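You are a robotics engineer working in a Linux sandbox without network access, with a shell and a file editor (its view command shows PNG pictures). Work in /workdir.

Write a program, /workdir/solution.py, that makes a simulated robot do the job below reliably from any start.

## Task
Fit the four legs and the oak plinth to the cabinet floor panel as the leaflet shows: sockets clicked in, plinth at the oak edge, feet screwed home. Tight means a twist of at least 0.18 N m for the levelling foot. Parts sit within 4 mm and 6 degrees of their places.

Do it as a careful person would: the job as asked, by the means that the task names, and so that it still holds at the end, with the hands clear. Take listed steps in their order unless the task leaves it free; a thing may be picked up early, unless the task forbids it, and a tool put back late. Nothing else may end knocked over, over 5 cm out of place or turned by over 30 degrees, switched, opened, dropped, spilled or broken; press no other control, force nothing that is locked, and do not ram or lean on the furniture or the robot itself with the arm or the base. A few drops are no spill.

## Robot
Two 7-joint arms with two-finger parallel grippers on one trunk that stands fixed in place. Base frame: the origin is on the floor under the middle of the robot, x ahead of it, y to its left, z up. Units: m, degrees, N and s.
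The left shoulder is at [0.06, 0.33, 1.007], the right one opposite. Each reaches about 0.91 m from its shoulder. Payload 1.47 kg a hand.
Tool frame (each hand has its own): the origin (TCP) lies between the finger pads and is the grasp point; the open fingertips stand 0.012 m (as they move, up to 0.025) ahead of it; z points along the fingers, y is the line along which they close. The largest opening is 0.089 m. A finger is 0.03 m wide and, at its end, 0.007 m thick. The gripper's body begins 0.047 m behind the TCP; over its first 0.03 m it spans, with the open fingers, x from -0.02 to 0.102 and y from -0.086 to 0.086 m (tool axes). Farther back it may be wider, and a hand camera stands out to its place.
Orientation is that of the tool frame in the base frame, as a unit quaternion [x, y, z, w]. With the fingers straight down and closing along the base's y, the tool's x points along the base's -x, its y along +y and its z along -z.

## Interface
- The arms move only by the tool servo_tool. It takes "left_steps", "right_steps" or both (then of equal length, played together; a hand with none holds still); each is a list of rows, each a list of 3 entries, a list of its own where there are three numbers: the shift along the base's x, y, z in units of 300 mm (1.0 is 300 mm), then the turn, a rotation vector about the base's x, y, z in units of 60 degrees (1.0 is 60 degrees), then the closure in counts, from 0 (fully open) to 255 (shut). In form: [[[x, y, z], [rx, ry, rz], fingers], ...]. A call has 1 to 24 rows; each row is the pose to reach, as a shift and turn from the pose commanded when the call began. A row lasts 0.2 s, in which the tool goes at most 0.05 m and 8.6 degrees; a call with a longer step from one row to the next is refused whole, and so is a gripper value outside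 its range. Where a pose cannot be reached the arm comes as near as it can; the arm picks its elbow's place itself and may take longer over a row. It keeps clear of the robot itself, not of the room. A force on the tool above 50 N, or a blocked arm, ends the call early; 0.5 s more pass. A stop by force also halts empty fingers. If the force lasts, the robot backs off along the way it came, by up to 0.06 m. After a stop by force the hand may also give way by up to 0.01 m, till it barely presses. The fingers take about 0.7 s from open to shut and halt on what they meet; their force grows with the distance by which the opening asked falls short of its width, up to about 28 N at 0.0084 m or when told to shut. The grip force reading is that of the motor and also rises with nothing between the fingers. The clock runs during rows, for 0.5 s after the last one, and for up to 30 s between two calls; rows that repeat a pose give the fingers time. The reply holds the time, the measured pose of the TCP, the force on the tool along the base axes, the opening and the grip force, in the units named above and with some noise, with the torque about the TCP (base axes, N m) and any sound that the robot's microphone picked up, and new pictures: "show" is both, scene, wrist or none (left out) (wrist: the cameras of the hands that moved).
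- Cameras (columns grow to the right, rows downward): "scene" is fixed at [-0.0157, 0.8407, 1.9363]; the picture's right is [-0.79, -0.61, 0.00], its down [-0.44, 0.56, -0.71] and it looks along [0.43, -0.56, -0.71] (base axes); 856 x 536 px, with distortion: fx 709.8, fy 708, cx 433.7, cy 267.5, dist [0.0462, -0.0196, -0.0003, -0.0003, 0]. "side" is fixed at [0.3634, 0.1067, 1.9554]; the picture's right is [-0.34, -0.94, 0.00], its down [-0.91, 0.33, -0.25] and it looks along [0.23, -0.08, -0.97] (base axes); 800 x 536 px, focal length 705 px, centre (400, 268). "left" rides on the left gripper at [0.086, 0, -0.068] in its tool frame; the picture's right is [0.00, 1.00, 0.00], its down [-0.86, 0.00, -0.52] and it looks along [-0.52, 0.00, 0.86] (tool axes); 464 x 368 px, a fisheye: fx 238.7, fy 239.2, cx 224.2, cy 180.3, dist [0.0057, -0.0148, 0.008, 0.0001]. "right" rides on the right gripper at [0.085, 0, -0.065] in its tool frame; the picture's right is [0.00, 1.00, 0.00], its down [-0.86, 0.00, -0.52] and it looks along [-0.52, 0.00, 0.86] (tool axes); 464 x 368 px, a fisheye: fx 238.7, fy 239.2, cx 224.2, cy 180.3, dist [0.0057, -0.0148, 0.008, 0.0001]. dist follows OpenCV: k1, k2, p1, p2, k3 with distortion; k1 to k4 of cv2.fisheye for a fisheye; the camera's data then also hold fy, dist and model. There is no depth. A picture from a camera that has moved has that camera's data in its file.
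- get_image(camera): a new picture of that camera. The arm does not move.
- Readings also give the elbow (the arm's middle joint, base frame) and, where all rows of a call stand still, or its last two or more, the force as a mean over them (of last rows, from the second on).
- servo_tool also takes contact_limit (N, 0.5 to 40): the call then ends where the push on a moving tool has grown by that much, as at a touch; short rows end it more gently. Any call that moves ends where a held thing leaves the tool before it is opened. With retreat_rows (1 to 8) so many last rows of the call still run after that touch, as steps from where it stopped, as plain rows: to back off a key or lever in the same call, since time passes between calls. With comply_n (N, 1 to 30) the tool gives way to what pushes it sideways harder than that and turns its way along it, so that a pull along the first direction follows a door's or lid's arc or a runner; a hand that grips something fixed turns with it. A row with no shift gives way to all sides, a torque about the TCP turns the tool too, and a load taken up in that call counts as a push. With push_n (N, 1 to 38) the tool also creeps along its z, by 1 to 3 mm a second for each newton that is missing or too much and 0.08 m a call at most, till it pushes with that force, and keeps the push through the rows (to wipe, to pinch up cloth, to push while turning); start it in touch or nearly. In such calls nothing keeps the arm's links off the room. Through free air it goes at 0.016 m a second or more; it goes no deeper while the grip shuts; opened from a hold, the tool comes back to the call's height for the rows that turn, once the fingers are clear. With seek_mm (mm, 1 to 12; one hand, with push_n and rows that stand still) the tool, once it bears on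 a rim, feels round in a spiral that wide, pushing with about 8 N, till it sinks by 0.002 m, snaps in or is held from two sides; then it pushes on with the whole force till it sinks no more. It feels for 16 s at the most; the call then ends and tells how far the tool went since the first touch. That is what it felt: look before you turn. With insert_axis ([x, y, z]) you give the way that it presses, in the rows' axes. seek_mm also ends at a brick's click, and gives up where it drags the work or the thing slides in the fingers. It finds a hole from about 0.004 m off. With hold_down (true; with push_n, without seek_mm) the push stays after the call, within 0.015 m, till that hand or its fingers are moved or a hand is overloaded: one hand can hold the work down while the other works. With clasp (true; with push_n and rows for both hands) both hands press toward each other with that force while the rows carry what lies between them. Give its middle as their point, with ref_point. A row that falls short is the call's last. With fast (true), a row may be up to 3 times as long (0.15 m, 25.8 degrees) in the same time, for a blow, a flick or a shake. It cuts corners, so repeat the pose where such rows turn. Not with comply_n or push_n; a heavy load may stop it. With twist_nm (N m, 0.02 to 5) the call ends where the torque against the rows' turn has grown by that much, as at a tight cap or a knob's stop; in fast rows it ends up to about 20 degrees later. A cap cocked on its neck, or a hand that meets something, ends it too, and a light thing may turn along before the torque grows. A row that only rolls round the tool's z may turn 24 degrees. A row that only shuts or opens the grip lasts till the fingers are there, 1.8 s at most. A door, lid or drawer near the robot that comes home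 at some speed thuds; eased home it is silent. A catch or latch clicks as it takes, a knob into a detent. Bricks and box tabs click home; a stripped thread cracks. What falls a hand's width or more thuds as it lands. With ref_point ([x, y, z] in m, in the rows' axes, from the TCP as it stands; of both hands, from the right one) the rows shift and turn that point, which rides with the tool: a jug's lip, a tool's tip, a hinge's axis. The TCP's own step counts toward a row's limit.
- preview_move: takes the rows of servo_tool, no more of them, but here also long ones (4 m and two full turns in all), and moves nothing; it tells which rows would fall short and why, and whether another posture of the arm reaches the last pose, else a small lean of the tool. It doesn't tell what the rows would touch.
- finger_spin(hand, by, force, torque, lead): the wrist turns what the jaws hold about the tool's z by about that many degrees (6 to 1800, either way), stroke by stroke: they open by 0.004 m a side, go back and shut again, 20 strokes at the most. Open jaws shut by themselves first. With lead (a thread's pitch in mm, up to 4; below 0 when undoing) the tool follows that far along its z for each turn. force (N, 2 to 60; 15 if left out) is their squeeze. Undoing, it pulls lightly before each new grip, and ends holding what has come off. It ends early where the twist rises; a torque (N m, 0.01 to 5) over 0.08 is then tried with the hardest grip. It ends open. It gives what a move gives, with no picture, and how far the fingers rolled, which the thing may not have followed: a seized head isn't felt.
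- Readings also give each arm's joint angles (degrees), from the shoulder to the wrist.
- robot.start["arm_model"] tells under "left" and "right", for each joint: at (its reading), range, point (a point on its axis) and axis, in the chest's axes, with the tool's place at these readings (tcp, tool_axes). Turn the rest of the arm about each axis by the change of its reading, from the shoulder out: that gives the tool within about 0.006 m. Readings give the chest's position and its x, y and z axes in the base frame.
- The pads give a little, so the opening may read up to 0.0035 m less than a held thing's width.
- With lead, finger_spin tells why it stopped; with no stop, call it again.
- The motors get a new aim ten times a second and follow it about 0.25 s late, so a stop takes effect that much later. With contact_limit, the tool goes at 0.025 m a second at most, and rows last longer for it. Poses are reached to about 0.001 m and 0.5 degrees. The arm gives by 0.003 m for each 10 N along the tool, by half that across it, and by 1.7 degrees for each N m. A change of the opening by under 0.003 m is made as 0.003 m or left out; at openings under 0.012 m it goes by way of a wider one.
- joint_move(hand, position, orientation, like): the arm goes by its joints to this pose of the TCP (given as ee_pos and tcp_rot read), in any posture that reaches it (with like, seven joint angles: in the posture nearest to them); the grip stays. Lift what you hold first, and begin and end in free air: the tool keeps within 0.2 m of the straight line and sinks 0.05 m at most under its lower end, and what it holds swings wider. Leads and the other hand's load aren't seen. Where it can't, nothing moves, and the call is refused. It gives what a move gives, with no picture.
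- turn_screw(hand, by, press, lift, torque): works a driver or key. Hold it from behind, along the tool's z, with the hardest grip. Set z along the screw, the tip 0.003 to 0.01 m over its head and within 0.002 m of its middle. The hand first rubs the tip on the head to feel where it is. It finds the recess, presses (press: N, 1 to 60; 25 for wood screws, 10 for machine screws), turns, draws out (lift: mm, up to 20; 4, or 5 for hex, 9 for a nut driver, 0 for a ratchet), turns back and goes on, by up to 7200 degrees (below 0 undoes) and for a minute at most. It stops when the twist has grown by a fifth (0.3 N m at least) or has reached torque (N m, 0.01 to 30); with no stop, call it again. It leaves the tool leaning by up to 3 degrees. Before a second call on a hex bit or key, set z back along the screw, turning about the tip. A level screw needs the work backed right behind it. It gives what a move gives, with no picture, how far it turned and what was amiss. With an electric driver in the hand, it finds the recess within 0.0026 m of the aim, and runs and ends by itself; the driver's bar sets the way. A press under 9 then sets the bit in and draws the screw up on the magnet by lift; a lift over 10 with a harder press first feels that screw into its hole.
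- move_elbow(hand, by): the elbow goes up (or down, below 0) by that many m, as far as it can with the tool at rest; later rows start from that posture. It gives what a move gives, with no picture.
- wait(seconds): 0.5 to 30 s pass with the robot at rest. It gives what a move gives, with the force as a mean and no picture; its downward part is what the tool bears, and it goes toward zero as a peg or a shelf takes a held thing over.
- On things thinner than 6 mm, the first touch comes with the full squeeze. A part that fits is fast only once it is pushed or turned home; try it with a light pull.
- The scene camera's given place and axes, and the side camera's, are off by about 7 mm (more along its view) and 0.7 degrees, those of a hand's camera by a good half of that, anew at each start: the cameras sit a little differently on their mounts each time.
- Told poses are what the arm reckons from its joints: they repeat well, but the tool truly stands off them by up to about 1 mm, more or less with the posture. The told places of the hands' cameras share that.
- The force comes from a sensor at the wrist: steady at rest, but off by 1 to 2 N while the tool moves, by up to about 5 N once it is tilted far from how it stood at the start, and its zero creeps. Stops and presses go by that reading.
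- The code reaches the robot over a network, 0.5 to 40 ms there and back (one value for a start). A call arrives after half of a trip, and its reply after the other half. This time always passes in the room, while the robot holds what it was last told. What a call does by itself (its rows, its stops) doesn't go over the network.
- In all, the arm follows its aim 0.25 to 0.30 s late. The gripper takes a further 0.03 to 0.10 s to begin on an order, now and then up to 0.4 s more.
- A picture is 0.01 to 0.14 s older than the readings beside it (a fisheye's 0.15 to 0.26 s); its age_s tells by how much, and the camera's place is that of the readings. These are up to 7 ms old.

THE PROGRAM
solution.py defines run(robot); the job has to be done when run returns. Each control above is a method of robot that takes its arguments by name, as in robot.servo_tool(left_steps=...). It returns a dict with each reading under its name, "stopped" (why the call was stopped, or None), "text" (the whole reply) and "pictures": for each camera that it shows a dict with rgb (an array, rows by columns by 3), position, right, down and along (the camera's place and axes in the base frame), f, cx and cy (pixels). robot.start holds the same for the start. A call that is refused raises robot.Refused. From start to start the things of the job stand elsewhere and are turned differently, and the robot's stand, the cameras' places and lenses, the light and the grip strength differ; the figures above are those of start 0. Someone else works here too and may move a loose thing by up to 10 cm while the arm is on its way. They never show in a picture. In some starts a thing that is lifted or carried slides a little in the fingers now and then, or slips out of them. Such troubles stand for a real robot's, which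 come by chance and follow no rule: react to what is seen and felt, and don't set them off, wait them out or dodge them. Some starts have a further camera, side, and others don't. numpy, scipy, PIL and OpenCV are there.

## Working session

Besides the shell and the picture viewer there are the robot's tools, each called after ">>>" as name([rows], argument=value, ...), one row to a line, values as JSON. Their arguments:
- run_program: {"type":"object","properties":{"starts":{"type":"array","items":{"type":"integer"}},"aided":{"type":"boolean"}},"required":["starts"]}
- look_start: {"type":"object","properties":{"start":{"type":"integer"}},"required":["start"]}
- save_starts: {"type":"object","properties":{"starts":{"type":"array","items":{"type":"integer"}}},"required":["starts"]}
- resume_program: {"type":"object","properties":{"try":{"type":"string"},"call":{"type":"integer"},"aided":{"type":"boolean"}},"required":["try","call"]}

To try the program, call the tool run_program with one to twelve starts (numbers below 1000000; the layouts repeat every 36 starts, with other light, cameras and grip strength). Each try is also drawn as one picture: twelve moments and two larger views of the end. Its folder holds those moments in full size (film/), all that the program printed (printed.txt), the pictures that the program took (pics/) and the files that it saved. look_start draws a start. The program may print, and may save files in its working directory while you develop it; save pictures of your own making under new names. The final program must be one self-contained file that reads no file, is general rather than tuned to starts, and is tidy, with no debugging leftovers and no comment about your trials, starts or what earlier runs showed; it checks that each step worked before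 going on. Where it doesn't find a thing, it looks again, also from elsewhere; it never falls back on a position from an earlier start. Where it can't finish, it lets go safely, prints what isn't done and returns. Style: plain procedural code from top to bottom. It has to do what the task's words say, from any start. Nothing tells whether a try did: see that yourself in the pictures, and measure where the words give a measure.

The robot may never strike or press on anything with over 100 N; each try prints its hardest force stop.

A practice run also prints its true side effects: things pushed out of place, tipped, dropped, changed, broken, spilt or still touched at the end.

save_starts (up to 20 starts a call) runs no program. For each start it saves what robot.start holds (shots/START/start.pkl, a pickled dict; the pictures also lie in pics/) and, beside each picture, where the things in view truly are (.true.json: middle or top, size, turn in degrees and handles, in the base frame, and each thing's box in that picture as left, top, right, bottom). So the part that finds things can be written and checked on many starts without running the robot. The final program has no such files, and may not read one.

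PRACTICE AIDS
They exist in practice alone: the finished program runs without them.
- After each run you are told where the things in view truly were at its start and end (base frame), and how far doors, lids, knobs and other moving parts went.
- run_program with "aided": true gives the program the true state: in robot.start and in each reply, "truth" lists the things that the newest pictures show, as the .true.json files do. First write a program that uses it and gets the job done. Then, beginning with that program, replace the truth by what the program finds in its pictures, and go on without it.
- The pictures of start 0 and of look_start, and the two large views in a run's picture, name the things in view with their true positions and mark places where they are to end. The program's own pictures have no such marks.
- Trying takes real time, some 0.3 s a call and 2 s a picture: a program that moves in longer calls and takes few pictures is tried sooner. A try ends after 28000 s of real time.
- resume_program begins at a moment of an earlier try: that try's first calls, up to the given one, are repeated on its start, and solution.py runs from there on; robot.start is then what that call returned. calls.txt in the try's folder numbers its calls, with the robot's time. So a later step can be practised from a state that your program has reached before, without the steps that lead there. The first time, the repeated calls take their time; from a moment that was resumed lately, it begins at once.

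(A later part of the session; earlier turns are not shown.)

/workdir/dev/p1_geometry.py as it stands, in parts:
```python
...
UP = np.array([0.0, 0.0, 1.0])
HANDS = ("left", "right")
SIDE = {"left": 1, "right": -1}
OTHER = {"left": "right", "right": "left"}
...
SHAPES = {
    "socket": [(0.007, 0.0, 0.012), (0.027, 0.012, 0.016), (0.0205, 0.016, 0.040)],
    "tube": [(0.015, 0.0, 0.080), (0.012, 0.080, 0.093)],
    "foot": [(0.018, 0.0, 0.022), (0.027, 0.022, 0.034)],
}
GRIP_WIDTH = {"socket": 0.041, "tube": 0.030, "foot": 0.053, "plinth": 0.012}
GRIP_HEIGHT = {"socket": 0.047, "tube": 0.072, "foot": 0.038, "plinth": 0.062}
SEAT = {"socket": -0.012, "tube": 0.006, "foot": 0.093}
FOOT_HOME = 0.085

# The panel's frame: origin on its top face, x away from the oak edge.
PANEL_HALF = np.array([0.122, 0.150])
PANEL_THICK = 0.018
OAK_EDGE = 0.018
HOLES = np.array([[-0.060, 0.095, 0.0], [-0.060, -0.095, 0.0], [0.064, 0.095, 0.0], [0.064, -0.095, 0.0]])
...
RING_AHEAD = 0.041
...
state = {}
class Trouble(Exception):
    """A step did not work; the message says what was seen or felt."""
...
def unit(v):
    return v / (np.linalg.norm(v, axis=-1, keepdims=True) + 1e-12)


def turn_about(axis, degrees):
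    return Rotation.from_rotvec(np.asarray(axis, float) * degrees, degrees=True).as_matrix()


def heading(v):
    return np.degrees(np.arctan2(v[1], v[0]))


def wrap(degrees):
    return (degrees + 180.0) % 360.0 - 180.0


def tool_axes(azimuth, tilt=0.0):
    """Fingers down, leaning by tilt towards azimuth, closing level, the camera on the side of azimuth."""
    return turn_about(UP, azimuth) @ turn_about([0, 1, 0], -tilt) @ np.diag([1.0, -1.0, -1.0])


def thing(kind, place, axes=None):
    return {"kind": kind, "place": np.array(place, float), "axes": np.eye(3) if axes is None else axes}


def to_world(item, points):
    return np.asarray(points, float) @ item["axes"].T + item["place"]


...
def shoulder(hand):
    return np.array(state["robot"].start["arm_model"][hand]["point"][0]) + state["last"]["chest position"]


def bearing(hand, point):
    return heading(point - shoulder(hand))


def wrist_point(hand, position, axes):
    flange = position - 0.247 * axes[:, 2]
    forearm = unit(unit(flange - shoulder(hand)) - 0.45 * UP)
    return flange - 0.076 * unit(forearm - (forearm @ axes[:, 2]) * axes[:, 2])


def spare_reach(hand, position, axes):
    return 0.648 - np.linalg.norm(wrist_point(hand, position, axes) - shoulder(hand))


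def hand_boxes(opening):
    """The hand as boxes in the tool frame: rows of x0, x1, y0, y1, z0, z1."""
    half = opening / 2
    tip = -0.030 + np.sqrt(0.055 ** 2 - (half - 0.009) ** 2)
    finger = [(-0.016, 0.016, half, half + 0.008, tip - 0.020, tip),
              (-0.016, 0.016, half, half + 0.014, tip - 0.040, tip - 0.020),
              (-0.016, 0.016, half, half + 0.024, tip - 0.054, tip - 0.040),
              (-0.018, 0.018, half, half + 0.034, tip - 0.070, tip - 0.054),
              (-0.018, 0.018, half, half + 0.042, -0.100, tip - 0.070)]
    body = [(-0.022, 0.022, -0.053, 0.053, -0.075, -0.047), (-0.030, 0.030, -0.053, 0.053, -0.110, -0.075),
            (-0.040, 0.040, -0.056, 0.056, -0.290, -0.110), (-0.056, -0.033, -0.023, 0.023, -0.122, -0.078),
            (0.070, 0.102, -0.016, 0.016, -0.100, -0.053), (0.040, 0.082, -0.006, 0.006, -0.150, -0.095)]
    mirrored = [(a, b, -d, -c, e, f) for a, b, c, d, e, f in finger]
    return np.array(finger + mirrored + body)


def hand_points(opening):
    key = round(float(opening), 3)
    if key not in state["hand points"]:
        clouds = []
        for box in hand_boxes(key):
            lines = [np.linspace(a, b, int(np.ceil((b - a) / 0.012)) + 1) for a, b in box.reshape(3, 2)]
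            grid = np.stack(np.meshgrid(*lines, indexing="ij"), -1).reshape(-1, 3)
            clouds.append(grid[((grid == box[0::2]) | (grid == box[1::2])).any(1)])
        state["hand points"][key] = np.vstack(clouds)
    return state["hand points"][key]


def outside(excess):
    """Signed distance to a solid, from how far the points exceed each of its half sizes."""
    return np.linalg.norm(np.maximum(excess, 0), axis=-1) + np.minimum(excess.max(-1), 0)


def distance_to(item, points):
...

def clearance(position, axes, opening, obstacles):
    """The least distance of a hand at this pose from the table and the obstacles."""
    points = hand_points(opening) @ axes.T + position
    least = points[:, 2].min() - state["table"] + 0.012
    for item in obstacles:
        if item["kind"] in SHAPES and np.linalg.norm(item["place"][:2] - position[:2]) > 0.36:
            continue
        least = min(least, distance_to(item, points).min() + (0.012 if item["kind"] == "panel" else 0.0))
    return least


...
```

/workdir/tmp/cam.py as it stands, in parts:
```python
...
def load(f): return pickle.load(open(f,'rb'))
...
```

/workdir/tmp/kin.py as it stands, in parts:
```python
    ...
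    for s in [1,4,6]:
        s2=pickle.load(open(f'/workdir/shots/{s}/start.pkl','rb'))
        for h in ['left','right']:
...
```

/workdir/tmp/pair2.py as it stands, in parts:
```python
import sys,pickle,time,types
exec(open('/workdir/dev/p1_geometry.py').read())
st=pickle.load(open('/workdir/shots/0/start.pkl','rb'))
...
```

```bash
cd /workdir; python3 - <<'E'
s=open('dev/p1_geometry.py').read()
a=s.index('def wrist_point'); b=s.index('def hand_boxes')
s=s[:a]+'''def spare_reach(hand, stance):
    """How much farther the wrist could go from the shoulder."""
    along = axes_of(stance)[:, 2]
    flange = stance[:3] - 0.247 * along - shoulder(hand)
    forearm = unit(unit(flange) - 0.45 * UP)
    return 0.648 - np.linalg.norm(flange - 0.076 * unit(forearm - (forearm @ along) * along))


'''+s[b:]
a=s.index('def tool_axes'); b=s.index('def thing')
s=s[:a]+'''def stance_at(point, azimuth, tilt=0.0):
    """A stance is a hand's pose: x, y, z of the TCP, the side its camera is on, and its lean to that side."""
    return np.array([*point, azimuth, tilt], float)


def axes_of(stance):
    (ca, ct), (sa, st) = np.cos(np.radians(stance[3:])), np.sin(np.radians(stance[3:]))
    return np.array([[ct * ca, sa, st * ca], [ct * sa, -ca, st * sa], [st, 0.0, -ct]])


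def shifted(stance, shift):
    return stance + [*shift, 0.0, 0.0]


def raised(stance, height):
    return shifted(stance, UP * height)


'''+s[b:]
a=s.index('def clearance')
s=s[:a]+'''def top_of(item):
    return item["place"][2] + {"socket": 0.05, "tube": 0.10, "foot": 0.05, "plinth": 0.09, "panel": 0.0}.get(item["kind"], 0.3)


def clearance(stance, opening, obstacles):
    """The least distance, up to 0.03 m, of a hand from the table and the obstacles."""
    points = hand_points(opening) @ axes_of(stance).T + stance[:3]
    least = min(0.03, points[:, 2].min() - state["table"] + 0.012)
    for item in obstacles:
        near = points[points[:, 2] < top_of(item) + 0.03]
        if item["kind"] in SHAPES:
            near = near[np.abs(near[:, :2] - item["place"][:2]).max(1) < 0.13]
        if len(near):
            least = min(least, distance_to(item, near).min() + (0.012 if item["kind"] == "panel" else 0.0))
    return least


def hands_gap(stance_a, opening_a, stance_b, opening_b):
    points = (hand_points(opening_a) @ axes_of(stance_a).T + stance_a[:3] - stance_b[:3]) @ axes_of(stance_b)
    points = points[np.linalg.norm(points, axis=1) < 0.25]
    boxes = hand_boxes(opening_b)
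    middle, half = (boxes[:, 1::2] + boxes[:, 0::2]) / 2, (boxes[:, 1::2] - boxes[:, 0::2]) / 2
    return outside(np.abs(points[:, None] - middle) - half).min()


'''
open('dev/p1_geometry.py','w').write(s)
E
cat > dev/p2_motion.py <<'E'
# ---------------------------------------------------------------- moving

def reading(hand, name):
    return np.array(state["last"][f"{hand}_{name}"])


def pose(hand):
    return reading(hand, "ee_pos"), Rotation.from_quat(reading(hand, "tcp_rot")).as_matrix()


def here(hand):
    position, axes = pose(hand)
    ahead = bearing(hand, position)
    azimuth = ahead + wrap(heading(axes[:, 1]) + 90.0 - ahead)
    lean = axes[:, 2] @ turn_about(UP, azimuth)[:, 0]
    return stance_at(position, azimuth, np.degrees(np.arctan2(lean, -axes[2, 2])))


def rows_for(hand, stances):
    position, axes = pose(hand)
    return [[((s[:3] - position) / 0.3).tolist(),
             (Rotation.from_matrix(axes_of(s) @ axes.T).as_rotvec(degrees=True) / 60.0).tolist(),
             state["fingers"][hand]] for s in stances]


def still_rows(hand, count):
    return [[[0.0] * 3, [0.0] * 3, state["fingers"][hand]]] * count


def play(rows, **options):
    """Run rows, given by hand; returns why they stopped, or None."""
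    state["last"] = state["robot"].servo_tool(**{f"{hand}_steps": r for hand, r in rows.items()}, **options)
    trace(rows, options)  # DEV
    for hand, part in state["held"].items():
        if part and reading(hand, "grip_width") < GRIP_WIDTH[part["kind"]] - 0.007:
            state["held"][hand] = None
            raise Trouble(f"the {part['kind']} slipped out of the {hand} hand")
    return state["last"]["stopped"]


def path(start, goals, step):
    stances = []
    for goal in goals:
        change = goal - start
        count = int(np.ceil(max(np.linalg.norm(change[:3]) / step, np.hypot(*change[3:]) / 7.5, 1.0)))
        stances += [start + change * k / count for k in range(1, count + 1)] + [goal]
        start = goal
    return stances[:-1]


def move(hand, *goals, step=0.035):
    """Go through free air by way of the goals."""
    stances = path(here(hand), goals, step)
    for k in range(0, len(stances), 22):
        stopped = play({hand: rows_for(hand, stances[k:k + 22])})
        end = stances[k:k + 22][-1]
        if stopped or np.linalg.norm(here(hand)[:3] - end[:3]) > 0.015 or np.hypot(*(here(hand) - end)[3:]) > 4.0:
            raise Trouble(f"the {hand} hand did not get through: {stopped or 'out of reach'}")
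    if np.linalg.norm(here(hand)[:3] - goals[-1][:3]) > 0.001:
        play({hand: rows_for(hand, path(here(hand), goals[-1:], step))})


def feel(hand, goal, limit=5.0):
    """Go slowly to the goal, or till the hand touches something; returns how far it is from the goal."""
    play({hand: rows_for(hand, path(here(hand), [goal], 0.01)[:24])}, contact_limit=limit)
    return np.linalg.norm(here(hand)[:3] - goal[:3])


def press(hand, force, **options):
    play({hand: still_rows(hand, 5)}, push_n=force, insert_axis=[0, 0, -1], **options)


def set_fingers(hand, opening):
    counts = int(np.clip(round((0.0888 - opening) / 0.00035), 0, 255))
    if counts != state["fingers"][hand]:
        state["fingers"][hand] = counts
        play({hand: still_rows(hand, 2)})
    return reading(hand, "grip_width")


def within_reach(hand, stance):
    """The stance, drawn in towards the shoulder as far as need be."""
    inward = unit((shoulder(hand) - stance[:3]) * [1, 1, 0])
    for _ in range(40):
        if spare_reach(hand, stance) > 0.008:
            break
        stance = shifted(stance, 0.005 * inward)
    return stance


def aloft(hand, stance):
    return within_reach(hand, raised(stance, max(0.0, state["table"] + TRAVEL_HEIGHT - stance[2])))


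def parking(hand):
    place = shoulder(hand) + [0.36, 0.15 * SIDE[hand], 0.03]
    return stance_at(place, bearing(hand, place), 10.0)


def park(hand):
    if np.linalg.norm(here(hand)[:3] - parking(hand)[:3]) > 0.02:
        move(hand, aloft(hand, here(hand)), parking(hand))


def travel(hand, goal):
    """Go over everything on the table to the goal, with the other hand out of the way."""
    park(OTHER[hand])
    move(hand, aloft(hand, here(hand)), aloft(hand, goal), goal)


def unfold():
    """Bring each arm to its parking place, with the elbow up and the wrist in the middle of its range."""
    for hand in sorted(HANDS, key=lambda h: -SIDE[h] * reading(h, "ee_pos")[1]):
        goal = parking(hand)
        state["last"] = state["robot"].joint_move(
            hand=hand, position=goal[:3].tolist(), orientation=Rotation.from_matrix(axes_of(goal)).as_quat().tolist(),
            like=[-goal[3], -10, 0, 110, 0, 80, 0])
        trace({hand: []}, "joint_move")  # DEV


E
cat > dev/p3_truth.py <<'E'
# ---------------------------------------------------------------- seeing (truth stub)
NAMES = {"leg socket": "socket", "leg tube": "tube", "levelling foot": "foot"}
HALF = {"socket": 0.020, "tube": 0.0465, "foot": 0.017}


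def look_for_panel(hand):
    for t in shoot(hand, "panel")["truth"]:
        if "panel" in t["name"]:
            put_panel(np.array(t["centre"]) + UP * 0.009, wrap(2 * (t["yaw"] + 90)) / 2)


def look_for_part(hand, part):
    for t in shoot(hand, part["kind"])["truth"]:
        if part["kind"] == "plinth" and "plinth" in t["name"]:
            part["axes"] = turn_about(UP, t["yaw"] + 90)
            part["place"] = np.array(t["centre"]) - UP * 0.04 - 0.028 * part["axes"][:, 0]
            return True
        if NAMES.get(t["name"]) == part["kind"] and np.linalg.norm(t["centre"][:2] - part["place"][:2]) < 0.02 and t["tilt"] < 10:
            part["place"] = np.array(t["centre"]) - UP * HALF[part["kind"]]
            return True
    return False


def survey():
    state["table"] = 0.74
    seen = []
    for hand, y in (("left", 0.26), ("left", 0.03), ("right", -0.1), ("right", -0.32)):
        travel(hand, within_reach(hand, stance_at([0.66, y, 1.0], 0, 32)))
        seen += shoot(hand, "survey")["truth"]
    state["loose"] = []
    for t in seen:
        if "panel" in t["name"]:
            put_panel(np.array(t["centre"]) + UP * 0.009, wrap(2 * (t["yaw"] + 90)) / 2)
    for t in seen:
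        if t["name"] in NAMES:
            part = thing(NAMES[t["name"]], np.array(t["centre"]) - UP * HALF[NAMES[t["name"]]])
        elif "plinth" in t["name"]:
            axes = turn_about(UP, t["yaw"] + 90)
            part = thing("plinth", np.array(t["centre"]) - UP * 0.04 - 0.028 * axes[:, 0], axes)
        else:
            continue
        if t["tilt"] > 10:
            log("LYING", t)
            continue
        if not any(p["kind"] == part["kind"] and np.linalg.norm(p["place"][:2] - part["place"][:2]) < 0.015 for p in state["loose"] + fitted_parts()):
            state["loose"].append(part)


def calibrate():
    pass


E
cat > dev/p0_dev.py <<'E'
import pickle, time, os
np.set_printoptions(precision=4, suppress=True, linewidth=220)
DEV = {"n": 0, "calls": 0, "log": open("log.txt", "w")}


def log(*a):
    print(*a, file=DEV["log"], flush=True)


def trace(rows, options):
    r = state["last"]
    DEV["calls"] += 1
    extra = [l for l in r["text"].split("\n") if not l.startswith(("time", "left_", "right_", "chest", "left joints allow", "right joints allow", "truth"))]
    for h in rows:
        log("  #%d t=%.1f %s n=%d" % (DEV["calls"], r["time"], h[0].upper(), len(rows[h])), here(h), "F", r[h + "_wrist_force"], "Tz", r[h + "_ft_torque"][2], "w", r[h + "_grip_width"], options or "", "STOP " + r["stopped"] if r["stopped"] else "", extra or "")


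def shoot(cam, tag):
    r = state["robot"].get_image(camera=cam)
    DEV["calls"] += 1
    DEV["n"] += 1
    pic = dict(r["pictures"][cam])
    if cam in HANDS:
        pic.update(tcp=state["last"][cam + "_ee_pos"], quat=state["last"][cam + "_tcp_rot"], width=state["last"][cam + "_grip_width"])
    pic.update(truth=r.get("truth"), hand=cam, tag=tag, world={k: state.get(k) for k in ("panel", "loose", "fitted", "held", "table", "mount")})
    pickle.dump(pic, open("v_%03d_%s_%s.pkl" % (DEV["n"], cam[0], tag), "wb"))
    log("  #%d picture %d %s %s" % (DEV["calls"], DEV["n"], cam, tag))
    return r


def checkpoint(tag):
    log("CHECKPOINT", tag, DEV["calls"])
    pickle.dump({k: v for k, v in state.items() if k not in ("robot", "last", "hand points")}, open("state_%s.pkl" % tag, "wb"))


E
cat > dev/p4_steps.py <<'E'
# ---------------------------------------------------------------- what stands where

def put_panel(place, turn):
    state["panel"] = thing("panel", place, turn_about(UP, turn))


def seat_of(kind, leg):
    """A part as it sits on the panel."""
    panel = state["panel"]
    if kind == "plinth":
        return thing(kind, to_world(panel, [HOLES[0, 0] - RING_AHEAD, 0, 0]), panel["axes"])
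    height = FOOT_HOME if kind == "foot" and ("run down", leg) in state["fitted"] else SEAT[kind]
    return thing(kind, to_world(panel, HOLES[leg] + UP * height))


def fitted_parts(but_leg=None):
    return [seat_of(kind, leg) for kind, leg in state["fitted"]
            if kind in GRIP_WIDTH and (leg != but_leg or kind == "plinth")]


def obstacles(but_part=None, but_leg=None):
    return [state["panel"], *fitted_parts(but_leg), *[p for p in state["loose"] if p is not but_part]]


def grip_point(part):
    return part["place"] + UP * GRIP_HEIGHT[part["kind"]]


def open_for(kind):
    return GRIP_WIDTH[kind] + 0.020


# ---------------------------------------------------------------- planning

def best_stance(hand, point, tilt, opening, things, rise):
    """The stance at this point and tilt that is best for room and reach: its score, below 0 for none, and itself."""
    best = (-1.0, None)
    for offset in range(-110, 111, 10):
        stance = stance_at(point, bearing(hand, point) + offset, tilt)
        spare = min(spare_reach(hand, stance), spare_reach(hand, raised(stance, rise)))
        bonus = 0.3 * min(spare, 0.02) - 2e-5 * abs(offset) - 1e-4 * tilt
        if spare < 0.004 or 0.025 + bonus <= best[0]:
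            continue
        gap = min(clearance(raised(stance, h), opening, things) for h in (0.0, 0.03))
        score = min(gap, 0.015) + 0.01 + bonus
        if gap > 0.003 and score > best[0]:
            best = (score, stance)
    return best


def plan_carry(parts, target, leg=None):
    """Which hand takes which of the parts to the target, and its stances at both ends; None if there is no way."""
    kind = target["kind"]
    plans = []
    for hand in HANDS:
        for tilt in (0, 15, 25, 32, 39, 46):
            there, place = best_stance(hand, grip_point(target), tilt, open_for(kind), obstacles(but_leg=leg), RISE[kind])
            for part in parts if there > 0 else []:
                start, grasp = best_stance(hand, grip_point(part), tilt, open_for(kind), obstacles(part), RISE[kind])
                if start > 0:
                    plans.append((min(start, there), hand, part, grasp, place))
    return max(plans, key=lambda plan: plan[0])[1:] if plans else None


# ---------------------------------------------------------------- handling

def take(hand, part, grasp):
    kind = part["kind"]
    set_fingers(hand, open_for(kind))
    travel(hand, raised(grasp, RISE[kind]))
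    before = part["place"]
    if not look_for_part(hand, part) or np.linalg.norm(part["place"] - before) > 0.008:
        raise Trouble(f"the {kind} is not where it was")
    grasp = stance_at(grip_point(part), *grasp[3:])
    if feel(hand, grasp) > 0.003:
        raise Trouble(f"the hand met something on its way down to the {kind}")
    if abs(set_fingers(hand, 0.0) - GRIP_WIDTH[kind]) > 0.004:
        raise Trouble(f"the fingers did not close on the {kind}")
    state["held"][hand] = part
    state["loose"] = [p for p in state["loose"] if p is not part]
    move(hand, raised(grasp, RISE[kind]), step=0.015)


def let_go(hand, kind):
    state["held"][hand] = None
    set_fingers(hand, open_for(kind))
    move(hand, within_reach(hand, raised(here(hand), RISE[kind])), step=0.02)


def bring(hand, kind, leg, place):
    """Carry the held part over its seat, as the panel is seen now; returns the stance in which it would sit."""
    travel(hand, aloft(hand, place))
    turn = heading(state["panel"]["axes"][:, 0])
    look_for_panel(hand)
    place = stance_at(grip_point(seat_of(kind, leg)), place[3] + heading(state["panel"]["axes"][:, 0]) - turn, place[4])
    move(hand, aloft(hand, place), raised(place, RISE[kind]), raised(place, LEAD_IN[kind] + 0.015), step=0.02)
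    return place


def insert(hand, kind, place):
    feel(hand, raised(place, -0.002), 4.0)
    if kind == "socket":
        press(hand, 30.0, seek_mm=6)
    elif here(hand)[2] > place[2] + 0.002:
        press(hand, 10.0, seek_mm=6)
    else:
        press(hand, 10.0)
    play({hand: still_rows(hand, 6)}, push_n=1.0, insert_axis=[0, 0, -1])
    log("inserted", kind, "off", here(hand) - place)  # DEV
    if here(hand)[2] > place[2] + 0.003:
        raise Trouble(f"the {kind} did not go in")


def fit_round(kind):
    legs = [leg for leg in (3, 2, 1, 0) if (kind, leg) not in state["fitted"]]
    leg = legs[0]
    plan = plan_carry([p for p in state["loose"] if p["kind"] == kind], seat_of(kind, leg), leg)
    if plan is None:
        raise Trouble(f"no {kind} can be brought to its place")
    hand, part, grasp, place = plan
    log("PLAN", kind, leg, hand, grasp, place)  # DEV
    take(hand, part, grasp)
    insert(hand, kind, bring(hand, kind, leg, place))
    state["fitted"].append((kind, leg))
    let_go(hand, kind)


def fit_plinth():
    hand = "right"
    part = [p for p in state["loose"] if p["kind"] == "plinth"][0]
    take(hand, part, stance_at(grip_point(part), heading(part["axes"][:, 0]) - 90))
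    seat = seat_of("plinth", None)
    insert(hand, "plinth", bring(hand, "plinth", None, stance_at(grip_point(seat), heading(seat["axes"][:, 0]) - 90)))
    state["fitted"].append(("plinth", 0))
    let_go(hand, "plinth")


def slide_panel(place, turn):
    """Slide the panel by its two front tubes, one in each hand."""
    start, start_turn = state["panel"]["place"], heading(state["panel"]["axes"][:, 0])

    def stances(share):
        turned = start_turn + share * (turn - start_turn)
        panel = thing("panel", start + share * (place - start), turn_about(UP, turned))
        return {hand: stance_at(to_world(panel, HOLES[leg] + UP * 0.064), turned - 35 * SIDE[hand], 28)
                for leg, hand in enumerate(HANDS)}

    for hand in HANDS:
        park(hand)
    for hand in HANDS:
        set_fingers(hand, open_for("tube"))
        goal = stances(0.0)[hand]
        move(hand, aloft(hand, goal), raised(goal, RISE["tube"]))
        feel(hand, goal)
    for hand in HANDS:
        set_fingers(hand, 0.0)
    steps = [stances(0.5 - 0.5 * np.cos(np.pi * k / 22)) for k in range(1, 23)]
    play({hand: rows_for(hand, [s[hand] for s in steps]) for hand in HANDS})
    put_panel(place, turn)
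    for hand in HANDS:
        set_fingers(hand, open_for("tube"))
    for hand in HANDS:
        move(hand, raised(here(hand), RISE["tube"]), step=0.02)
    park("left")
    move("right", aloft("right", here("right")))
    look_for_panel("right")
    log("slid", state["panel"]["place"] - place, heading(state["panel"]["axes"][:, 0]) - turn)  # DEV


def run_down(leg):
    """Spin the foot down its thread with one hand, bearing on it so that the tube stays."""
    hand = HANDS[leg % 2]
    point = grip_point(seat_of("foot", leg))
    set_fingers(hand, open_for("foot"))
    travel(hand, aloft(hand, stance_at(point, bearing(hand, point))))
    look_for_panel(hand)
    point = grip_point(seat_of("foot", leg)) - UP * 0.003
    start = stance_at(point, bearing(hand, point) + 150.0)
    move(hand, raised(start, 0.035))
    for stroke in range(7):
        feel(hand, start)
        set_fingers(hand, 0.0)
        play({hand: still_rows(hand, 4)}, push_n=12.0)
        height = here(hand)[2]
        for _ in range(2):
            play({hand: [[[0, 0, 0], [0, 0, -k * 18.75 / 60], 255] for k in range(1, 9)]}, push_n=12.0)
        sunk = height - here(hand)[2]
        play({hand: still_rows(hand, 5)}, push_n=1.0)
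        set_fingers(hand, open_for("foot"))
        log("stroke", stroke, "sunk", sunk)  # DEV
        start[2] -= sunk
        if sunk < 0.001:
            break
        for _ in range(2):
            play({hand: [[[0, 0, 0], [0, 0, k * 18.75 / 60], state["fingers"][hand]] for k in range(1, 9)]})
    state["fitted"].append(("run down", leg))
    let_go(hand, "foot")


def tighten(leg):
    holder, turner = HANDS[leg % 2], HANDS[1 - leg % 2]
    turn = heading(state["panel"]["axes"][:, 0])
    hold = stance_at(to_world(state["panel"], HOLES[leg] + UP * 0.068), turn - SIDE[holder] * (120 if leg < 2 else 95), 88)
    along = axes_of(hold)[:, 2]
    hold = shifted(hold, -0.012 * along)
    point = grip_point(seat_of("foot", leg))
    best = (-1.0, None)
    for tilt in (15, 22, 30, 38):
        for azimuth in range(-130, 131, 10):
            sweep = [stance_at(point, azimuth - a, tilt) for a in (0, 20, 40)]
            if min(spare_reach(turner, raised(s, 0.04)) for s in sweep) > 0.008:
                gap = min(min(hands_gap(s, 0.066, hold, 0.03), clearance(s, 0.066, obstacles(but_leg=leg)) + 0.01) for s in sweep)
                best = max(best, (gap - 2e-4 * tilt, sweep[0]), key=lambda b: b[0])
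    start = best[1]
    log("TIGHTEN", leg, hold, best)  # DEV
    set_fingers(holder, 0.044)
    back = shifted(hold, -0.05 * along)
    travel(holder, raised(back, 0.09))
    feel(holder, back)
    feel(holder, hold)
    set_fingers(holder, 0.0)
    set_fingers(turner, 0.066)
    move(turner, aloft(turner, start), raised(start, 0.04))
    feel(turner, start)
    for stroke in range(8):
        set_fingers(turner, 0.0)
        stopped = play({turner: [[[0, 0, 0], [0, 0, -k * 4 / 60], 255] for k in range(1, 11)]}, twist_nm=0.3)
        log("   holder", reading(holder, "ft_torque"), reading(holder, "wrist_force"))  # DEV
        set_fingers(turner, 0.066)
        if stopped:
            break
        move(turner, start)
    move(turner, raised(here(turner), 0.04), step=0.02)
    park(turner)
    set_fingers(holder, 0.044)
    move(holder, back, raised(back, 0.09), step=0.015)
    state["fitted"].append(("tight", leg))


def run(robot):
    state.update({"robot": robot, "last": robot.start, "hand points": {}, "fingers": dict.fromkeys(HANDS, 0),
                  "held": dict.fromkeys(HANDS), "fitted": [], "loose": [], "table": 0.74})
    if RESUME:  # DEV
        state.update(pickle.load(open(RESUME, "rb")))  # DEV
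        state["last"] = robot.wait(seconds=0.5)  # DEV
    else:  # DEV
        unfold()
        calibrate()
        survey()
    for kind in ("socket", "tube"):
        while sum(k == kind for k, _ in state["fitted"]) < 4:
            fit_round(kind)
        checkpoint(kind)  # DEV
    if ("plinth", 0) not in state["fitted"]:
        slide_panel(np.array([0.63, -0.015, 0.758]), 0.0)
        checkpoint("slid")  # DEV
        fit_plinth()
        checkpoint("plinth")  # DEV
    while sum(k == "foot" for k, _ in state["fitted"]) < 4:
        fit_round("foot")
    checkpoint("foot")  # DEV
    for leg in range(4):
        if ("run down", leg) not in state["fitted"]:
            run_down(leg)
    checkpoint("down")  # DEV
    for leg in range(4):
        tighten(leg)
    for hand in HANDS:
        park(hand)
E
python3 - <<'E'
s=open('/workdir/dev/p1_geometry.py').read()
s=s.replace('''FOOT_HOME = 0.085
''','''FOOT_HOME = 0.085
LEAD_IN = {"socket": 0.012, "tube": 0.022, "foot": 0.006, "plinth": 0.059}
RISE = {"socket": 0.075, "tube": 0.070, "foot": 0.060, "plinth": 0.090}
TRAVEL_HEIGHT = 0.22
''')
s=s.replace('"/workdir','"')
open('/workdir/dev/p1_geometry.py','w').write(s)
E
cat > build.sh <<'E'
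#!/bin/bash
# build.sh [vision part] [resume state file]
cd /workdir
V=${1:-p3_truth}
{ cat dev/p1_geometry.py; echo "RESUME = '$2'"; cat dev/p0_dev.py dev/p2_motion.py dev/$V.py dev/p4_steps.py; } > solution.py
python3 -m py_compile solution.py
E
chmod +x build.sh; ./build.sh
cat > tmp/planall.py <<'E'
import sys,pickle,time,types,json,glob,os
os.chdir('/tmp')
exec(open('/workdir/solution.py').read())
for s in range(36):
    st=pickle.load(open(f'/workdir/shots/{s}/start.pkl','rb'))
    state.update({'robot':types.SimpleNamespace(start=st),'last':st,'hand points':{},'table':0.74,'fitted':[],'loose':[]})
    T=[t for f in glob.glob(f'/workdir/shots/{s}/pics/*.true.json') for t in json.load(open(f))['things']]
    for t in T:
        if 'panel' in t['name']: put_panel(np.array(t["centre"]) + UP * 0.009, wrap(2 * (t["yaw"] + 90)) / 2)
        if t['name'] in NAMES:
            part = thing(NAMES[t["name"]], np.array(t["centre"]) - UP * HALF[NAMES[t["name"]]])
            if not any(np.linalg.norm(p['place']-part['place'])<0.01 for p in state['loose']): state['loose'].append(part)
    state['loose'].append(thing('plinth',[0.715,-0.447,0.748],turn_about(UP,90)))
    o='%2d n=%d '%(s,len(state['loose'])); t0=time.time()
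    for kind in('socket','tube','foot'):
        if kind=='foot': put_panel([0.63,-0.015,0.758],0); state['fitted'].append(('plinth',0)); state['loose'].pop()
        for leg in(3,2,1,0):
            P=[p for p in state['loose'] if p['kind']==kind]
            pl=plan_carry(P,seat_of(kind,leg),leg)
            if pl is None: o+=' NONE  '; state['loose']=[p for p in state['loose'] if not(P and p is P[0])]
            else:
                h,part,g,pc=pl; o+=' %s%02d/%02d'%(h[0].upper(),g[4],1000*min(clearance(g,open_for(kind),obstacles(part)),clearance(pc,open_for(kind),obstacles(but_leg=leg)))); state['loose']=[p for p in state['loose'] if p is not part]
            state['fitted'].append((kind,leg))
        o+=' |'
    print(o,'%.1fs'%(time.time()-t0))
E
python3 tmp/planall.py
```

```text
 0 n=13  R32/10 L25/16 L25/21 L15/22 | R15/30 L25/30 R15/30 L00/30 | R00/30 R25/27 R15/28 R32/26 | 3.7s
 1 n=13  L39/20 L15/19 L15/22 L00/19 | R15/18 L15/15 L15/30 L00/30 | R00/30 R25/27 R00/30 R25/27 | 4.7s
 2 n=13  L39/20 L25/21 L15/19 L00/21 | R00/30 R25/19 L15/19 L00/30 | R00/30 R25/25 R00/30 R25/27 | 4.7s
 3 n=13  L46/20 L15/22 L15/22 L00/23 | R15/15 L15/17 R15/30 L00/30 | R00/30 R25/27 R00/30 R32/26 | 4.6s
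 4 n=13  R39/14 L25/21 L15/22 L00/21 | R15/30 L25/30 L15/19 L00/30 | R00/30 R25/27 R00/30 R25/27 | 4.3s
 5 n=13  L46/20 L15/22 L15/20 L15/22 | R15/24 L25/17 L15/30 L00/30 | R00/30 R25/27 R00/30 R39/26 | 4.2s
 6 n=13  R46/15 L15/22 L25/21 L15/22 | R15/29 L25/30 R25/15 L00/30 | R00/30 R25/27 R00/30 R15/28 | 3.8s
 7 n=13  R32/19 L15/20 L32/17 L15/22 | R25/15 L15/30 L32/30 L00/30 | R00/30 R25/27 R00/30 R25/27 | 3.3s
 8 n=13  R32/05 L25/21 L25/21 L15/22 | R25/30 L25/30 L32/15 L00/30 | R00/30 R25/27 R00/30 R25/27 | 3.7s
 9 n=13  R32/10 L15/22 L25/21 L00/19 | R15/15 L15/30 L25/30 L00/30 | R00/30 R25/27 R00/30 R25/27 | 3.9s
10 n=13  R32/06 L15/17 L25/21 L15/22 | R15/30 L25/15 L25/30 L00/30 | R00/30 R25/27 R00/30 R25/27 | 3.9s
11 n=13  R32/16 L32/21 L15/22 L00/16 | R15/15 L32/30 L15/30 L15/30 | R00/30 R25/27 R00/30 R32/26 | 3.9s
12 n=13  L39/20 L25/21 L15/22 L00/16 | R15/30 L25/17 L15/15 L00/30 | R00/30 R25/27 R00/30 R39/26 | 4.9s
13 n=13  R32/07 L25/21 L25/21 L15/22 | R15/15 L25/30 R25/30 L00/30 | R00/30 R25/27 R00/30 R25/27 | 3.4s
14 n=13  L39/20 L15/20 L15/22 L15/22 | R00/30 L15/16 R15/18 L00/30 | R00/30 R25/27 R00/30 R25/27 | 5.2s
15 n=13  R32/05 L25/16 L25/21 L15/22 | R15/22 L25/30 L25/30 L00/30 | R00/30 R25/27 R00/30 R32/26 | 3.5s
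16 n=13  R32/07 L25/21 L25/21 L15/22 | R15/20 L25/15 R15/30 L00/30 | R00/30 R25/27 R00/30 R25/27 | 3.7s
17 n=13  R32/18 L15/22 L15/22 L15/22 | R15/29 L15/16 L15/18 L00/30 | R00/30 R25/24 R00/30 R46/26 | 4.6s
18 n=13  NONE   L32/21 L32/21 L15/16 | R15/26 L39/30 R15/16 L15/30 | R00/30 R25/27 R00/30 R46/26 | 3.7s
19 n=13  L46/17 L15/22 L25/21 L00/15 | R15/16 L15/30 R15/15 L00/30 | R00/30 R25/27 R00/30 R46/26 | 4.3s
20 n=13  L32/15 L15/22 L15/22 L15/22 | R15/17 L15/19 R15/16 L00/30 | R00/30 R25/27 R00/30 R39/26 | 4.6s
21 n=13  R32/20 L25/21 L25/21 L00/17 | R15/30 L25/30 L25/30 L00/30 | R00/30 R25/27 R00/30 R25/27 | 3.7s
22 n=13  L46/20 L25/21 L25/19 L00/26 | R15/30 L25/30 R15/18 L00/30 | R00/30 R25/27 R00/30 R32/26 | 4.8s
23 n=13  L39/16 L15/19 L15/22 L00/16 | R15/15 L15/30 R15/28 L00/30 | R00/30 R25/27 R00/30 R25/27 | 5.2s
24 n=13  L46/20 L15/22 L15/21 L15/22 | R15/21 L15/14 R25/20 L00/30 | R00/30 R25/27 R00/30 R25/27 | 4.8s
25 n=13  R32/11 L15/20 L25/21 L15/22 | R15/16 L15/30 R15/19 L00/30 | R00/30 R25/27 R00/30 R32/26 | 3.7s
26 n=13  L46/17 L25/21 L15/22 L00/18 | R15/19 L32/30 L15/30 L00/30 | R00/30 R25/27 R00/30 R32/26 | 3.9s
27 n=13  R39/08 L15/22 L25/21 L15/22 | R15/30 L25/30 L25/19 L00/30 | R00/30 R25/27 R00/30 R46/26 | 3.7s
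28 n=13  R32/07 L32/21 L15/22 L15/22 | R15/15 L32/28 L15/16 L15/30 | R00/30 R25/27 R00/30 R39/26 | 3.6s
29 n=13  NONE   L25/21 L32/21 L00/15 | R25/30 L25/23 R25/30 L00/30 | R00/30 R25/27 R00/30 R32/26 | 3.8s
30 n=13  R39/16 L39/20 L15/22 L15/16 | R15/15 L39/18 R15/30 L15/30 | R00/30 R25/27 R00/30 R32/26 | 3.6s
31 n=13  L46/17 L15/22 L25/21 L15/22 | R15/18 L25/30 R25/18 L00/30 | R00/30 R25/27 R00/30 R46/26 | 3.9s
32 n=13  R32/17 L15/22 L25/21 L15/22 | R15/16 L15/30 R15/18 L00/30 | R00/30 R25/27 R00/30 R39/26 | 3.6s
33 n=13  R32/14 L25/16 L25/18 L00/17 | R15/30 L25/30 L25/30 L00/30 | R00/30 R25/27 R00/30 R25/27 | 3.7s
34 n=13  R32/05 L25/21 L25/21 L00/17 | R15/15 L25/30 L25/30 L00/30 | R00/30 R25/23 R00/30 R25/27 | 4.0s
35 n=13  R32/20 L25/21 L25/21 L00/26 | R15/16 L25/30 R15/15 L00/30 | R00/30 R25/27 R00/30 R32/26 | 4.2s
```

>>> run_program(starts=[0], aided=true)

```text
start 0: the program crashed; ended at 326 s after 118 calls; force stops 0; side effects: pl tube1 is still touched; picture: runs/010_start0/film.png
truly, at the start (base frame, m): cabinet floor panel middle [0.721, -0.051, 0.749], turned -90.0 degrees; leg tube middle [0.552, 0.027, 0.787], turned -110.0 degrees; leg tube middle [0.584, 0.162, 0.787], turned -93.0 degrees; leg tube middle [0.601, 0.239, 0.787], turned -71.0 degrees; leg tube middle [0.726, 0.404, 0.787], turned -104.0 degrees; oak plinth middle [0.715, -0.419, 0.788], turned 0.0 degrees; leg socket middle [0.682, 0.283, 0.766], turned -90.0 degrees; levelling foot middle [0.589, -0.277, 0.757], turned -69.0 degrees; leg socket middle [0.682, 0.197, 0.766], turned -90.0 degrees; levelling foot middle [0.673, -0.27, 0.757], turned -103.0 degrees; leg socket middle [0.768, 0.283, 0.766], turned -90.0 degrees; levelling foot middle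 [0.766, -0.262, 0.757], turned -87.0 degrees; leg socket middle [0.768, 0.197, 0.766], turned -90.0 degrees; levelling foot middle [0.874, -0.288, 0.757], turned -106.0 degrees
truly, at the end (base frame, m): cabinet floor panel middle [0.712, -0.081, 0.749], turned -93.0 degrees; leg tube middle [0.771, -0.179, 0.812], turned -133.0 degrees; leg tube middle [0.653, -0.172, 0.813], turned -121.0 degrees; leg tube middle [0.601, 0.239, 0.787], turned -71.0 degrees; leg tube middle [0.782, 0.01, 0.812], turned -136.0 degrees; oak plinth middle [0.715, -0.419, 0.788], turned 0.0 degrees; leg socket middle [0.782, 0.01, 0.767], turned -114.0 degrees; levelling foot middle [0.589, -0.277, 0.757], turned -69.0 degrees; leg socket middle [0.771, -0.179, 0.767], turned -136.0 degrees; levelling foot middle [0.673, -0.27, 0.757], turned -103.0 degrees; leg socket middle [0.648, -0.172, 0.769], turned -133.0 degrees; levelling foot middle [0.766, -0.262, 0.757], turned -87.0 degrees; leg socket middle [0.659, 0.018, 0.767], turned -105.0 degrees; levelling foot middle [0.874, -0.288, 0.757], turned -106.0 degrees; leaflet middle [0.987, -0.01, 0.873], turned -84.0 degrees
Traceback (most recent call last):
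  File "solution.py", line 644, in run
    fit_round(kind)
    ~~~~~~~~~^^^^^^
  File "solution.py", line 515, in fit_round
    insert(hand, kind, bring(hand, kind, leg, place))
    ~~~~~~^^^^^^^^^^^^^^^^^^^^^^^^^^^^^^^^^^^^^^^^^^^
  File "solution.py", line 503, in insert
    raise Trouble(f"the {kind} did not go in")
<run_path>.Trouble: the tube did not go in
```

```bash
cd /workdir; grep -E "PLAN|insert|push_n|contact" runs/010_start0/log.txt | cut -c1-420 | head -70
```

```text
PLAN socket 3 right [ 0.682   0.197   0.793  60.2834 32.    ] [ 0.785  -0.146   0.793  14.2499 32.    ]
  #15 t=33.7 R n=8 [ 0.6822  0.197   0.7938 60.3783 32.0561] F [-0.6, -0.1, 0.1] Tz -0.04 w 0.0608 {'contact_limit': 5.0}  
  #22 t=45.9 R n=3 [ 0.7846 -0.1458  0.7949 14.1408 31.9552] F [-0.3, 0.3, 0.6] Tz -0.04 w 0.0405 {'contact_limit': 4.0} STOP stopped in row 3 (right hand): the force on the tool changed by as much as was asked; the commanded pose now lies on the row's line, as far along as the tool got ["stopped in row 3 (right hand): the force on the tool changed by as much as was asked; the commanded pose now lies on the row's lin
  #23 t=63.0 R n=5 [ 0.785  -0.1535  0.795  14.1048 32.8787] F [6.0, 1.5, 7.0] Tz -0.02 w 0.0405 {'push_n': 30.0, 'insert_axis': [0, 0, -1], 'seek_mm': 6}  ['the right tool went since the first touch: [0.0004, -0.0079, 0.0001]']
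  #24 t=64.7 R n=6 [ 0.7821 -0.1545  0.7948 14.0702 32.1467] F [3.2, 0.4, 1.5] Tz -0.04 w 0.0405 {'push_n': 1.0, 'insert_axis': [0, 0, -1]}  
inserted socket off [-0.0029 -0.0085  0.0018 -0.1797  0.1467]
PLAN socket 2 left [ 0.682   0.283   0.793  -4.3127 25.    ] [  0.785    0.044    0.793  -21.5242  25.    ]
  #32 t=82.4 L n=8 [ 0.6818  0.2834  0.7927 -4.5609 24.9554] F [-0.6, 0.8, 0.4] Tz -0.05 w 0.0608 {'contact_limit': 5.0}  
  #38 t=93.8 L n=3 [  0.7911   0.0361   0.7941 -23.2658  25.101 ] F [-0.3, 0.9, 0.9] Tz -0.05 w 0.0413 {'contact_limit': 4.0} STOP stopped in row 3 (left hand): the force on the tool changed by as much as was asked; the commanded pose now lies on the row's line, as far along as the tool got ["stopped in row 3 (left hand): the force on the tool changed by as much as was asked; the commanded pose now lies on the row's 
  #39 t=110.9 L n=5 [  0.7912   0.0288   0.7939 -23.042   25.8098] F [4.7, 4.5, 7.1] Tz -0.05 w 0.0413 {'push_n': 30.0, 'insert_axis': [0, 0, -1], 'seek_mm': 6}  ['the left tool went since the first touch: [-0.0005, -0.0068, 0.0001]']
  #40 t=112.7 L n=6 [  0.7884   0.0282   0.7941 -23.2915  25.248 ] F [2.9, 2.8, 1.2] Tz -0.04 w 0.0413 {'push_n': 1.0, 'insert_axis': [0, 0, -1]}  
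inserted socket off [-0.0029 -0.0075  0.0011  0.2327  0.248 ]
PLAN socket 1 left [ 0.768   0.283   0.793  -3.7904 25.    ] [  0.6607  -0.1498   0.793  -38.6162  25.    ]
  #45 t=122.9 L n=8 [ 0.768   0.2833  0.7937 -3.729  24.9543] F [-0.8, 0.8, 0.3] Tz -0.05 w 0.0613 {'contact_limit': 5.0}  
  #51 t=134.9 L n=3 [  0.6556  -0.1548   0.7948 -39.5782  25.1718] F [-0.3, 1.2, 0.8] Tz -0.05 w 0.0413 {'contact_limit': 4.0} STOP stopped in row 3 (left hand): the force on the tool changed by as much as was asked; the commanded pose now lies on the row's line, as far along as the tool got ["stopped in row 3 (left hand): the force on the tool changed by as much as was asked; the commanded pose now lies on the row's
  #52 t=152.1 L n=5 [  0.6545  -0.1618   0.7948 -39.1519  25.8622] F [5.0, 4.2, 7.6] Tz -0.06 w 0.0408 {'push_n': 30.0, 'insert_axis': [0, 0, -1], 'seek_mm': 6}  ['the left tool went since the first touch: [-0.0013, -0.0069, 0.0001]']
  #53 t=153.8 L n=6 [  0.651   -0.1625   0.7949 -39.2848  25.5367] F [3.5, 2.9, 1.9] Tz -0.07 w 0.0408 {'push_n': 1.0, 'insert_axis': [0, 0, -1]}  
inserted socket off [-0.0041 -0.0078  0.0019  0.3314  0.5367]
PLAN socket 0 left [  0.768    0.197    0.793  -10.6328  15.    ] [  0.6651   0.035    0.793  -25.9873  15.    ]
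  #60 t=167.8 L n=8 [  0.7676   0.1967   0.7922 -10.3761  15.0908] F [-0.4, 0.7, 0.0] Tz -0.02 w 0.0613 {'contact_limit': 5.0}  
  #66 t=178.2 L n=3 [  0.6628   0.0276   0.7936 -26.1152  15.1042] F [-0.8, 1.8, 3.1] Tz -0.04 w 0.0416 {'contact_limit': 4.0}  
  #67 t=195.2 L n=5 [  0.6619   0.0202   0.7937 -25.7357  15.6173] F [5.2, 2.1, 7.2] Tz -0.03 w 0.0416 {'push_n': 30.0, 'insert_axis': [0, 0, -1], 'seek_mm': 6}  ['the left tool went since the first touch: [-0.0009, -0.0072, -0.0001]']
  #68 t=196.9 L n=6 [  0.6589   0.0196   0.7937 -25.8645  15.0601] F [2.9, 1.4, 1.4] Tz -0.01 w 0.0416 {'push_n': 1.0, 'insert_axis': [0, 0, -1]}  
inserted socket off [-0.0032 -0.0074  0.0007  0.1228  0.0601]
PLAN tube 3 right [ 0.552   0.027   0.8125 35.9837 15.    ] [ 0.7759 -0.1692  0.836  12.6681 15.    ]
  #75 t=214.3 R n=8 [ 0.5521  0.0262  0.8124 35.9624 15.1171] F [-0.3, -0.3, 0.2] Tz 0.0 w 0.0508 {'contact_limit': 5.0}  
  #82 t=225.9 R n=5 [ 0.7768 -0.1749  0.8374 13.7971 14.9429] F [-0.2, -0.5, 0.7] Tz 0.01 w 0.0292 {'contact_limit': 4.0} STOP stopped in row 5 (right hand): the force on the tool changed by as much as was asked; the commanded pose now lies on the row's line, as far along as the tool got ["stopped in row 5 (right hand): the force on the tool changed by as much as was asked; the commanded pose now lies on the row's li
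  #83 t=227.4 R n=5 [ 0.7769 -0.1749  0.8372 13.8102 15.0695] F [-3.5, -0.9, 8.9] Tz 0.0 w 0.0292 {'push_n': 10.0, 'insert_axis': [0, 0, -1]}  
  #84 t=229.2 R n=6 [ 0.7768 -0.175   0.8374 13.8135 14.8438] F [-0.1, -0.2, 0.5] Tz 0.0 w 0.0292 {'push_n': 1.0, 'insert_axis': [0, 0, -1]}  
inserted tube off [ 0.0002  0.0002  0.0014  0.1454 -0.1562]
PLAN tube 2 left [ 0.726   0.404   0.8125  6.3496 25.    ] [  0.7833   0.0147   0.836  -23.5496  25.    ]
  #92 t=244.9 L n=7 [ 0.7265  0.4043  0.8129  6.4265 25.0872] F [-0.9, 0.7, 0.3] Tz -0.04 w 0.0497 {'contact_limit': 5.0}  
  #99 t=257.0 L n=4 [  0.7836   0.0148   0.8382 -23.2759  24.8817] F [-0.1, 0.7, 1.1] Tz -0.03 w 0.03 {'contact_limit': 4.0} STOP stopped in row 4 (left hand): the force on the tool changed by as much as was asked; the commanded pose now lies on the row's line, as far along as the tool got ["stopped in row 4 (left hand): the force on the tool changed by as much as was asked; the commanded pose now lies on the row's l
  #100 t=274.1 L n=5 [  0.7836   0.0075   0.838  -22.8708  25.9918] F [3.8, 5.4, 7.6] Tz -0.04 w 0.03 {'push_n': 10.0, 'insert_axis': [0, 0, -1], 'seek_mm': 6}  ['the left tool went since the first touch: [-0.0004, -0.0071, 0.0001]']
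  #101 t=275.9 L n=6 [  0.7809   0.0065   0.8382 -23.0179  25.3249] F [3.0, 3.8, 1.2] Tz -0.06 w 0.03 {'push_n': 1.0, 'insert_axis': [0, 0, -1]}  
inserted tube off [-0.0024 -0.0082  0.0022  0.5317  0.3249]
PLAN tube 1 right [ 0.584   0.162   0.8125 43.2073 15.    ] [ 0.6527 -0.1708  0.836  15.0414 15.    ]
  #110 t=296.4 R n=7 [ 0.5843  0.1623  0.8129 42.7199 14.6754] F [-0.7, -0.1, -0.4] Tz -0.02 w 0.0505 {'contact_limit': 5.0}  
  #116 t=307.5 R n=4 [ 0.6473 -0.1754  0.8382 14.0375 14.9533] F [-0.1, 0.1, 0.4] Tz -0.01 w 0.03 {'contact_limit': 4.0} STOP stopped in row 4 (right hand): the force on the tool changed by as much as was asked; the commanded pose now lies on the row's line, as far along as the tool got ["stopped in row 4 (right hand): the force on the tool changed by as much as was asked; the commanded pose now lies on the row's lin
  #117 t=324.6 R n=5 [ 0.6533 -0.1704  0.8391 14.3263 14.6691] F [-5.2, 0.8, 5.5] Tz 0.0 w 0.03 {'push_n': 10.0, 'insert_axis': [0, 0, -1], 'seek_mm': 6}  ['the right tool went since the first touch: [0.0055, 0.0047, 0.0008]']
  #118 t=326.3 R n=6 [ 0.6535 -0.1715  0.8392 14.1843 14.6416] F [-3.2, 1.4, 0.7] Tz -0.02 w 0.03 {'push_n': 1.0, 'insert_axis': [0, 0, -1]}  
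inserted tube off [ 0.0064  0.0042  0.0032  0.1429 -0.3584]
```

```bash
cd /workdir; python3 - <<'E'
s=open('dev/p4_steps.py').read()
a=s.index('    if kind == "socket":\n        press'); b=s.index('    play({hand: still_rows(hand, 6)}, push_n=1.0')
s=s[:a]+'''    force = 30.0 if kind == "socket" else 10.0
    if here(hand)[2] > place[2] + 0.6 * LEAD_IN[kind]:
        press(hand, force, seek_mm=5)
    else:
        press(hand, force)
        press(hand, force)
'''+s[b:]
open('dev/p4_steps.py','w').write(s)
s=open('dev/p0_dev.py').read()
s=s.replace('"right joints allow", "truth"))]','"right joints allow", "truth", "stopped"))]').replace('"STOP " + r["stopped"] if','"STOP " + r["stopped"].replace("stopped in ", "").replace("the force on the tool changed by as much as was asked", "touch").split("; the commanded")[0] if')
open('dev/p0_dev.py','w').write(s)
E
./build.sh
```

```text
(no output)
```

>>> run_program(starts=[0], aided=true)

```text
start 0: the program ran to its end; ended at 996 s after 516 calls; force stops 0; side effects: none; picture: runs/011_start0/film.png
truly, at the start (base frame, m): cabinet floor panel middle [0.721, -0.051, 0.749], turned -90.0 degrees; leg tube middle [0.552, 0.027, 0.787], turned -110.0 degrees; leg tube middle [0.584, 0.162, 0.787], turned -93.0 degrees; leg tube middle [0.601, 0.239, 0.787], turned -71.0 degrees; leg tube middle [0.726, 0.404, 0.787], turned -104.0 degrees; oak plinth middle [0.715, -0.419, 0.788], turned 0.0 degrees; leg socket middle [0.682, 0.283, 0.766], turned -90.0 degrees; levelling foot middle [0.589, -0.277, 0.757], turned -69.0 degrees; leg socket middle [0.682, 0.197, 0.766], turned -90.0 degrees; levelling foot middle [0.673, -0.27, 0.757], turned -103.0 degrees; leg socket middle [0.768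, 0.283, 0.766], turned -90.0 degrees; levelling foot middle [0.766, -0.262, 0.757], turned -87.0 degrees; leg socket middle [0.768, 0.197, 0.766], turned -90.0 degrees; levelling foot middle [0.874, -0.288, 0.757], turned -106.0 degrees
truly, at the end (base frame, m): cabinet floor panel middle [0.632, -0.016, 0.749], turned -90.0 degrees; leg tube middle [0.696, -0.111, 0.811], turned 149.0 degrees; leg tube middle [0.573, -0.111, 0.811], turned 159.0 degrees; leg tube middle [0.572, 0.079, 0.811], turned -176.0 degrees; leg tube middle [0.696, 0.079, 0.811], turned 147.0 degrees; oak plinth middle [0.557, -0.016, 0.798], turned -90.0 degrees; leg socket middle [0.696, 0.079, 0.766], turned -108.0 degrees; levelling foot middle [0.696, -0.111, 0.86], turned -124.0 degrees; leg socket middle [0.696, -0.111, 0.766], turned -136.0 degrees; levelling foot middle [0.696, 0.079, 0.86], turned -151.0 degrees; leg socket middle [0.572, -0.111, 0.766], turned -127.0 degrees; levelling foot middle [0.573, -0.111, 0.86], turned -147.0 degrees; leg socket middle [0.572, 0.079, 0.766], turned -105.0 degrees; levelling foot middle [0.572, 0.079, 0.86], turned -157.0 degrees
```

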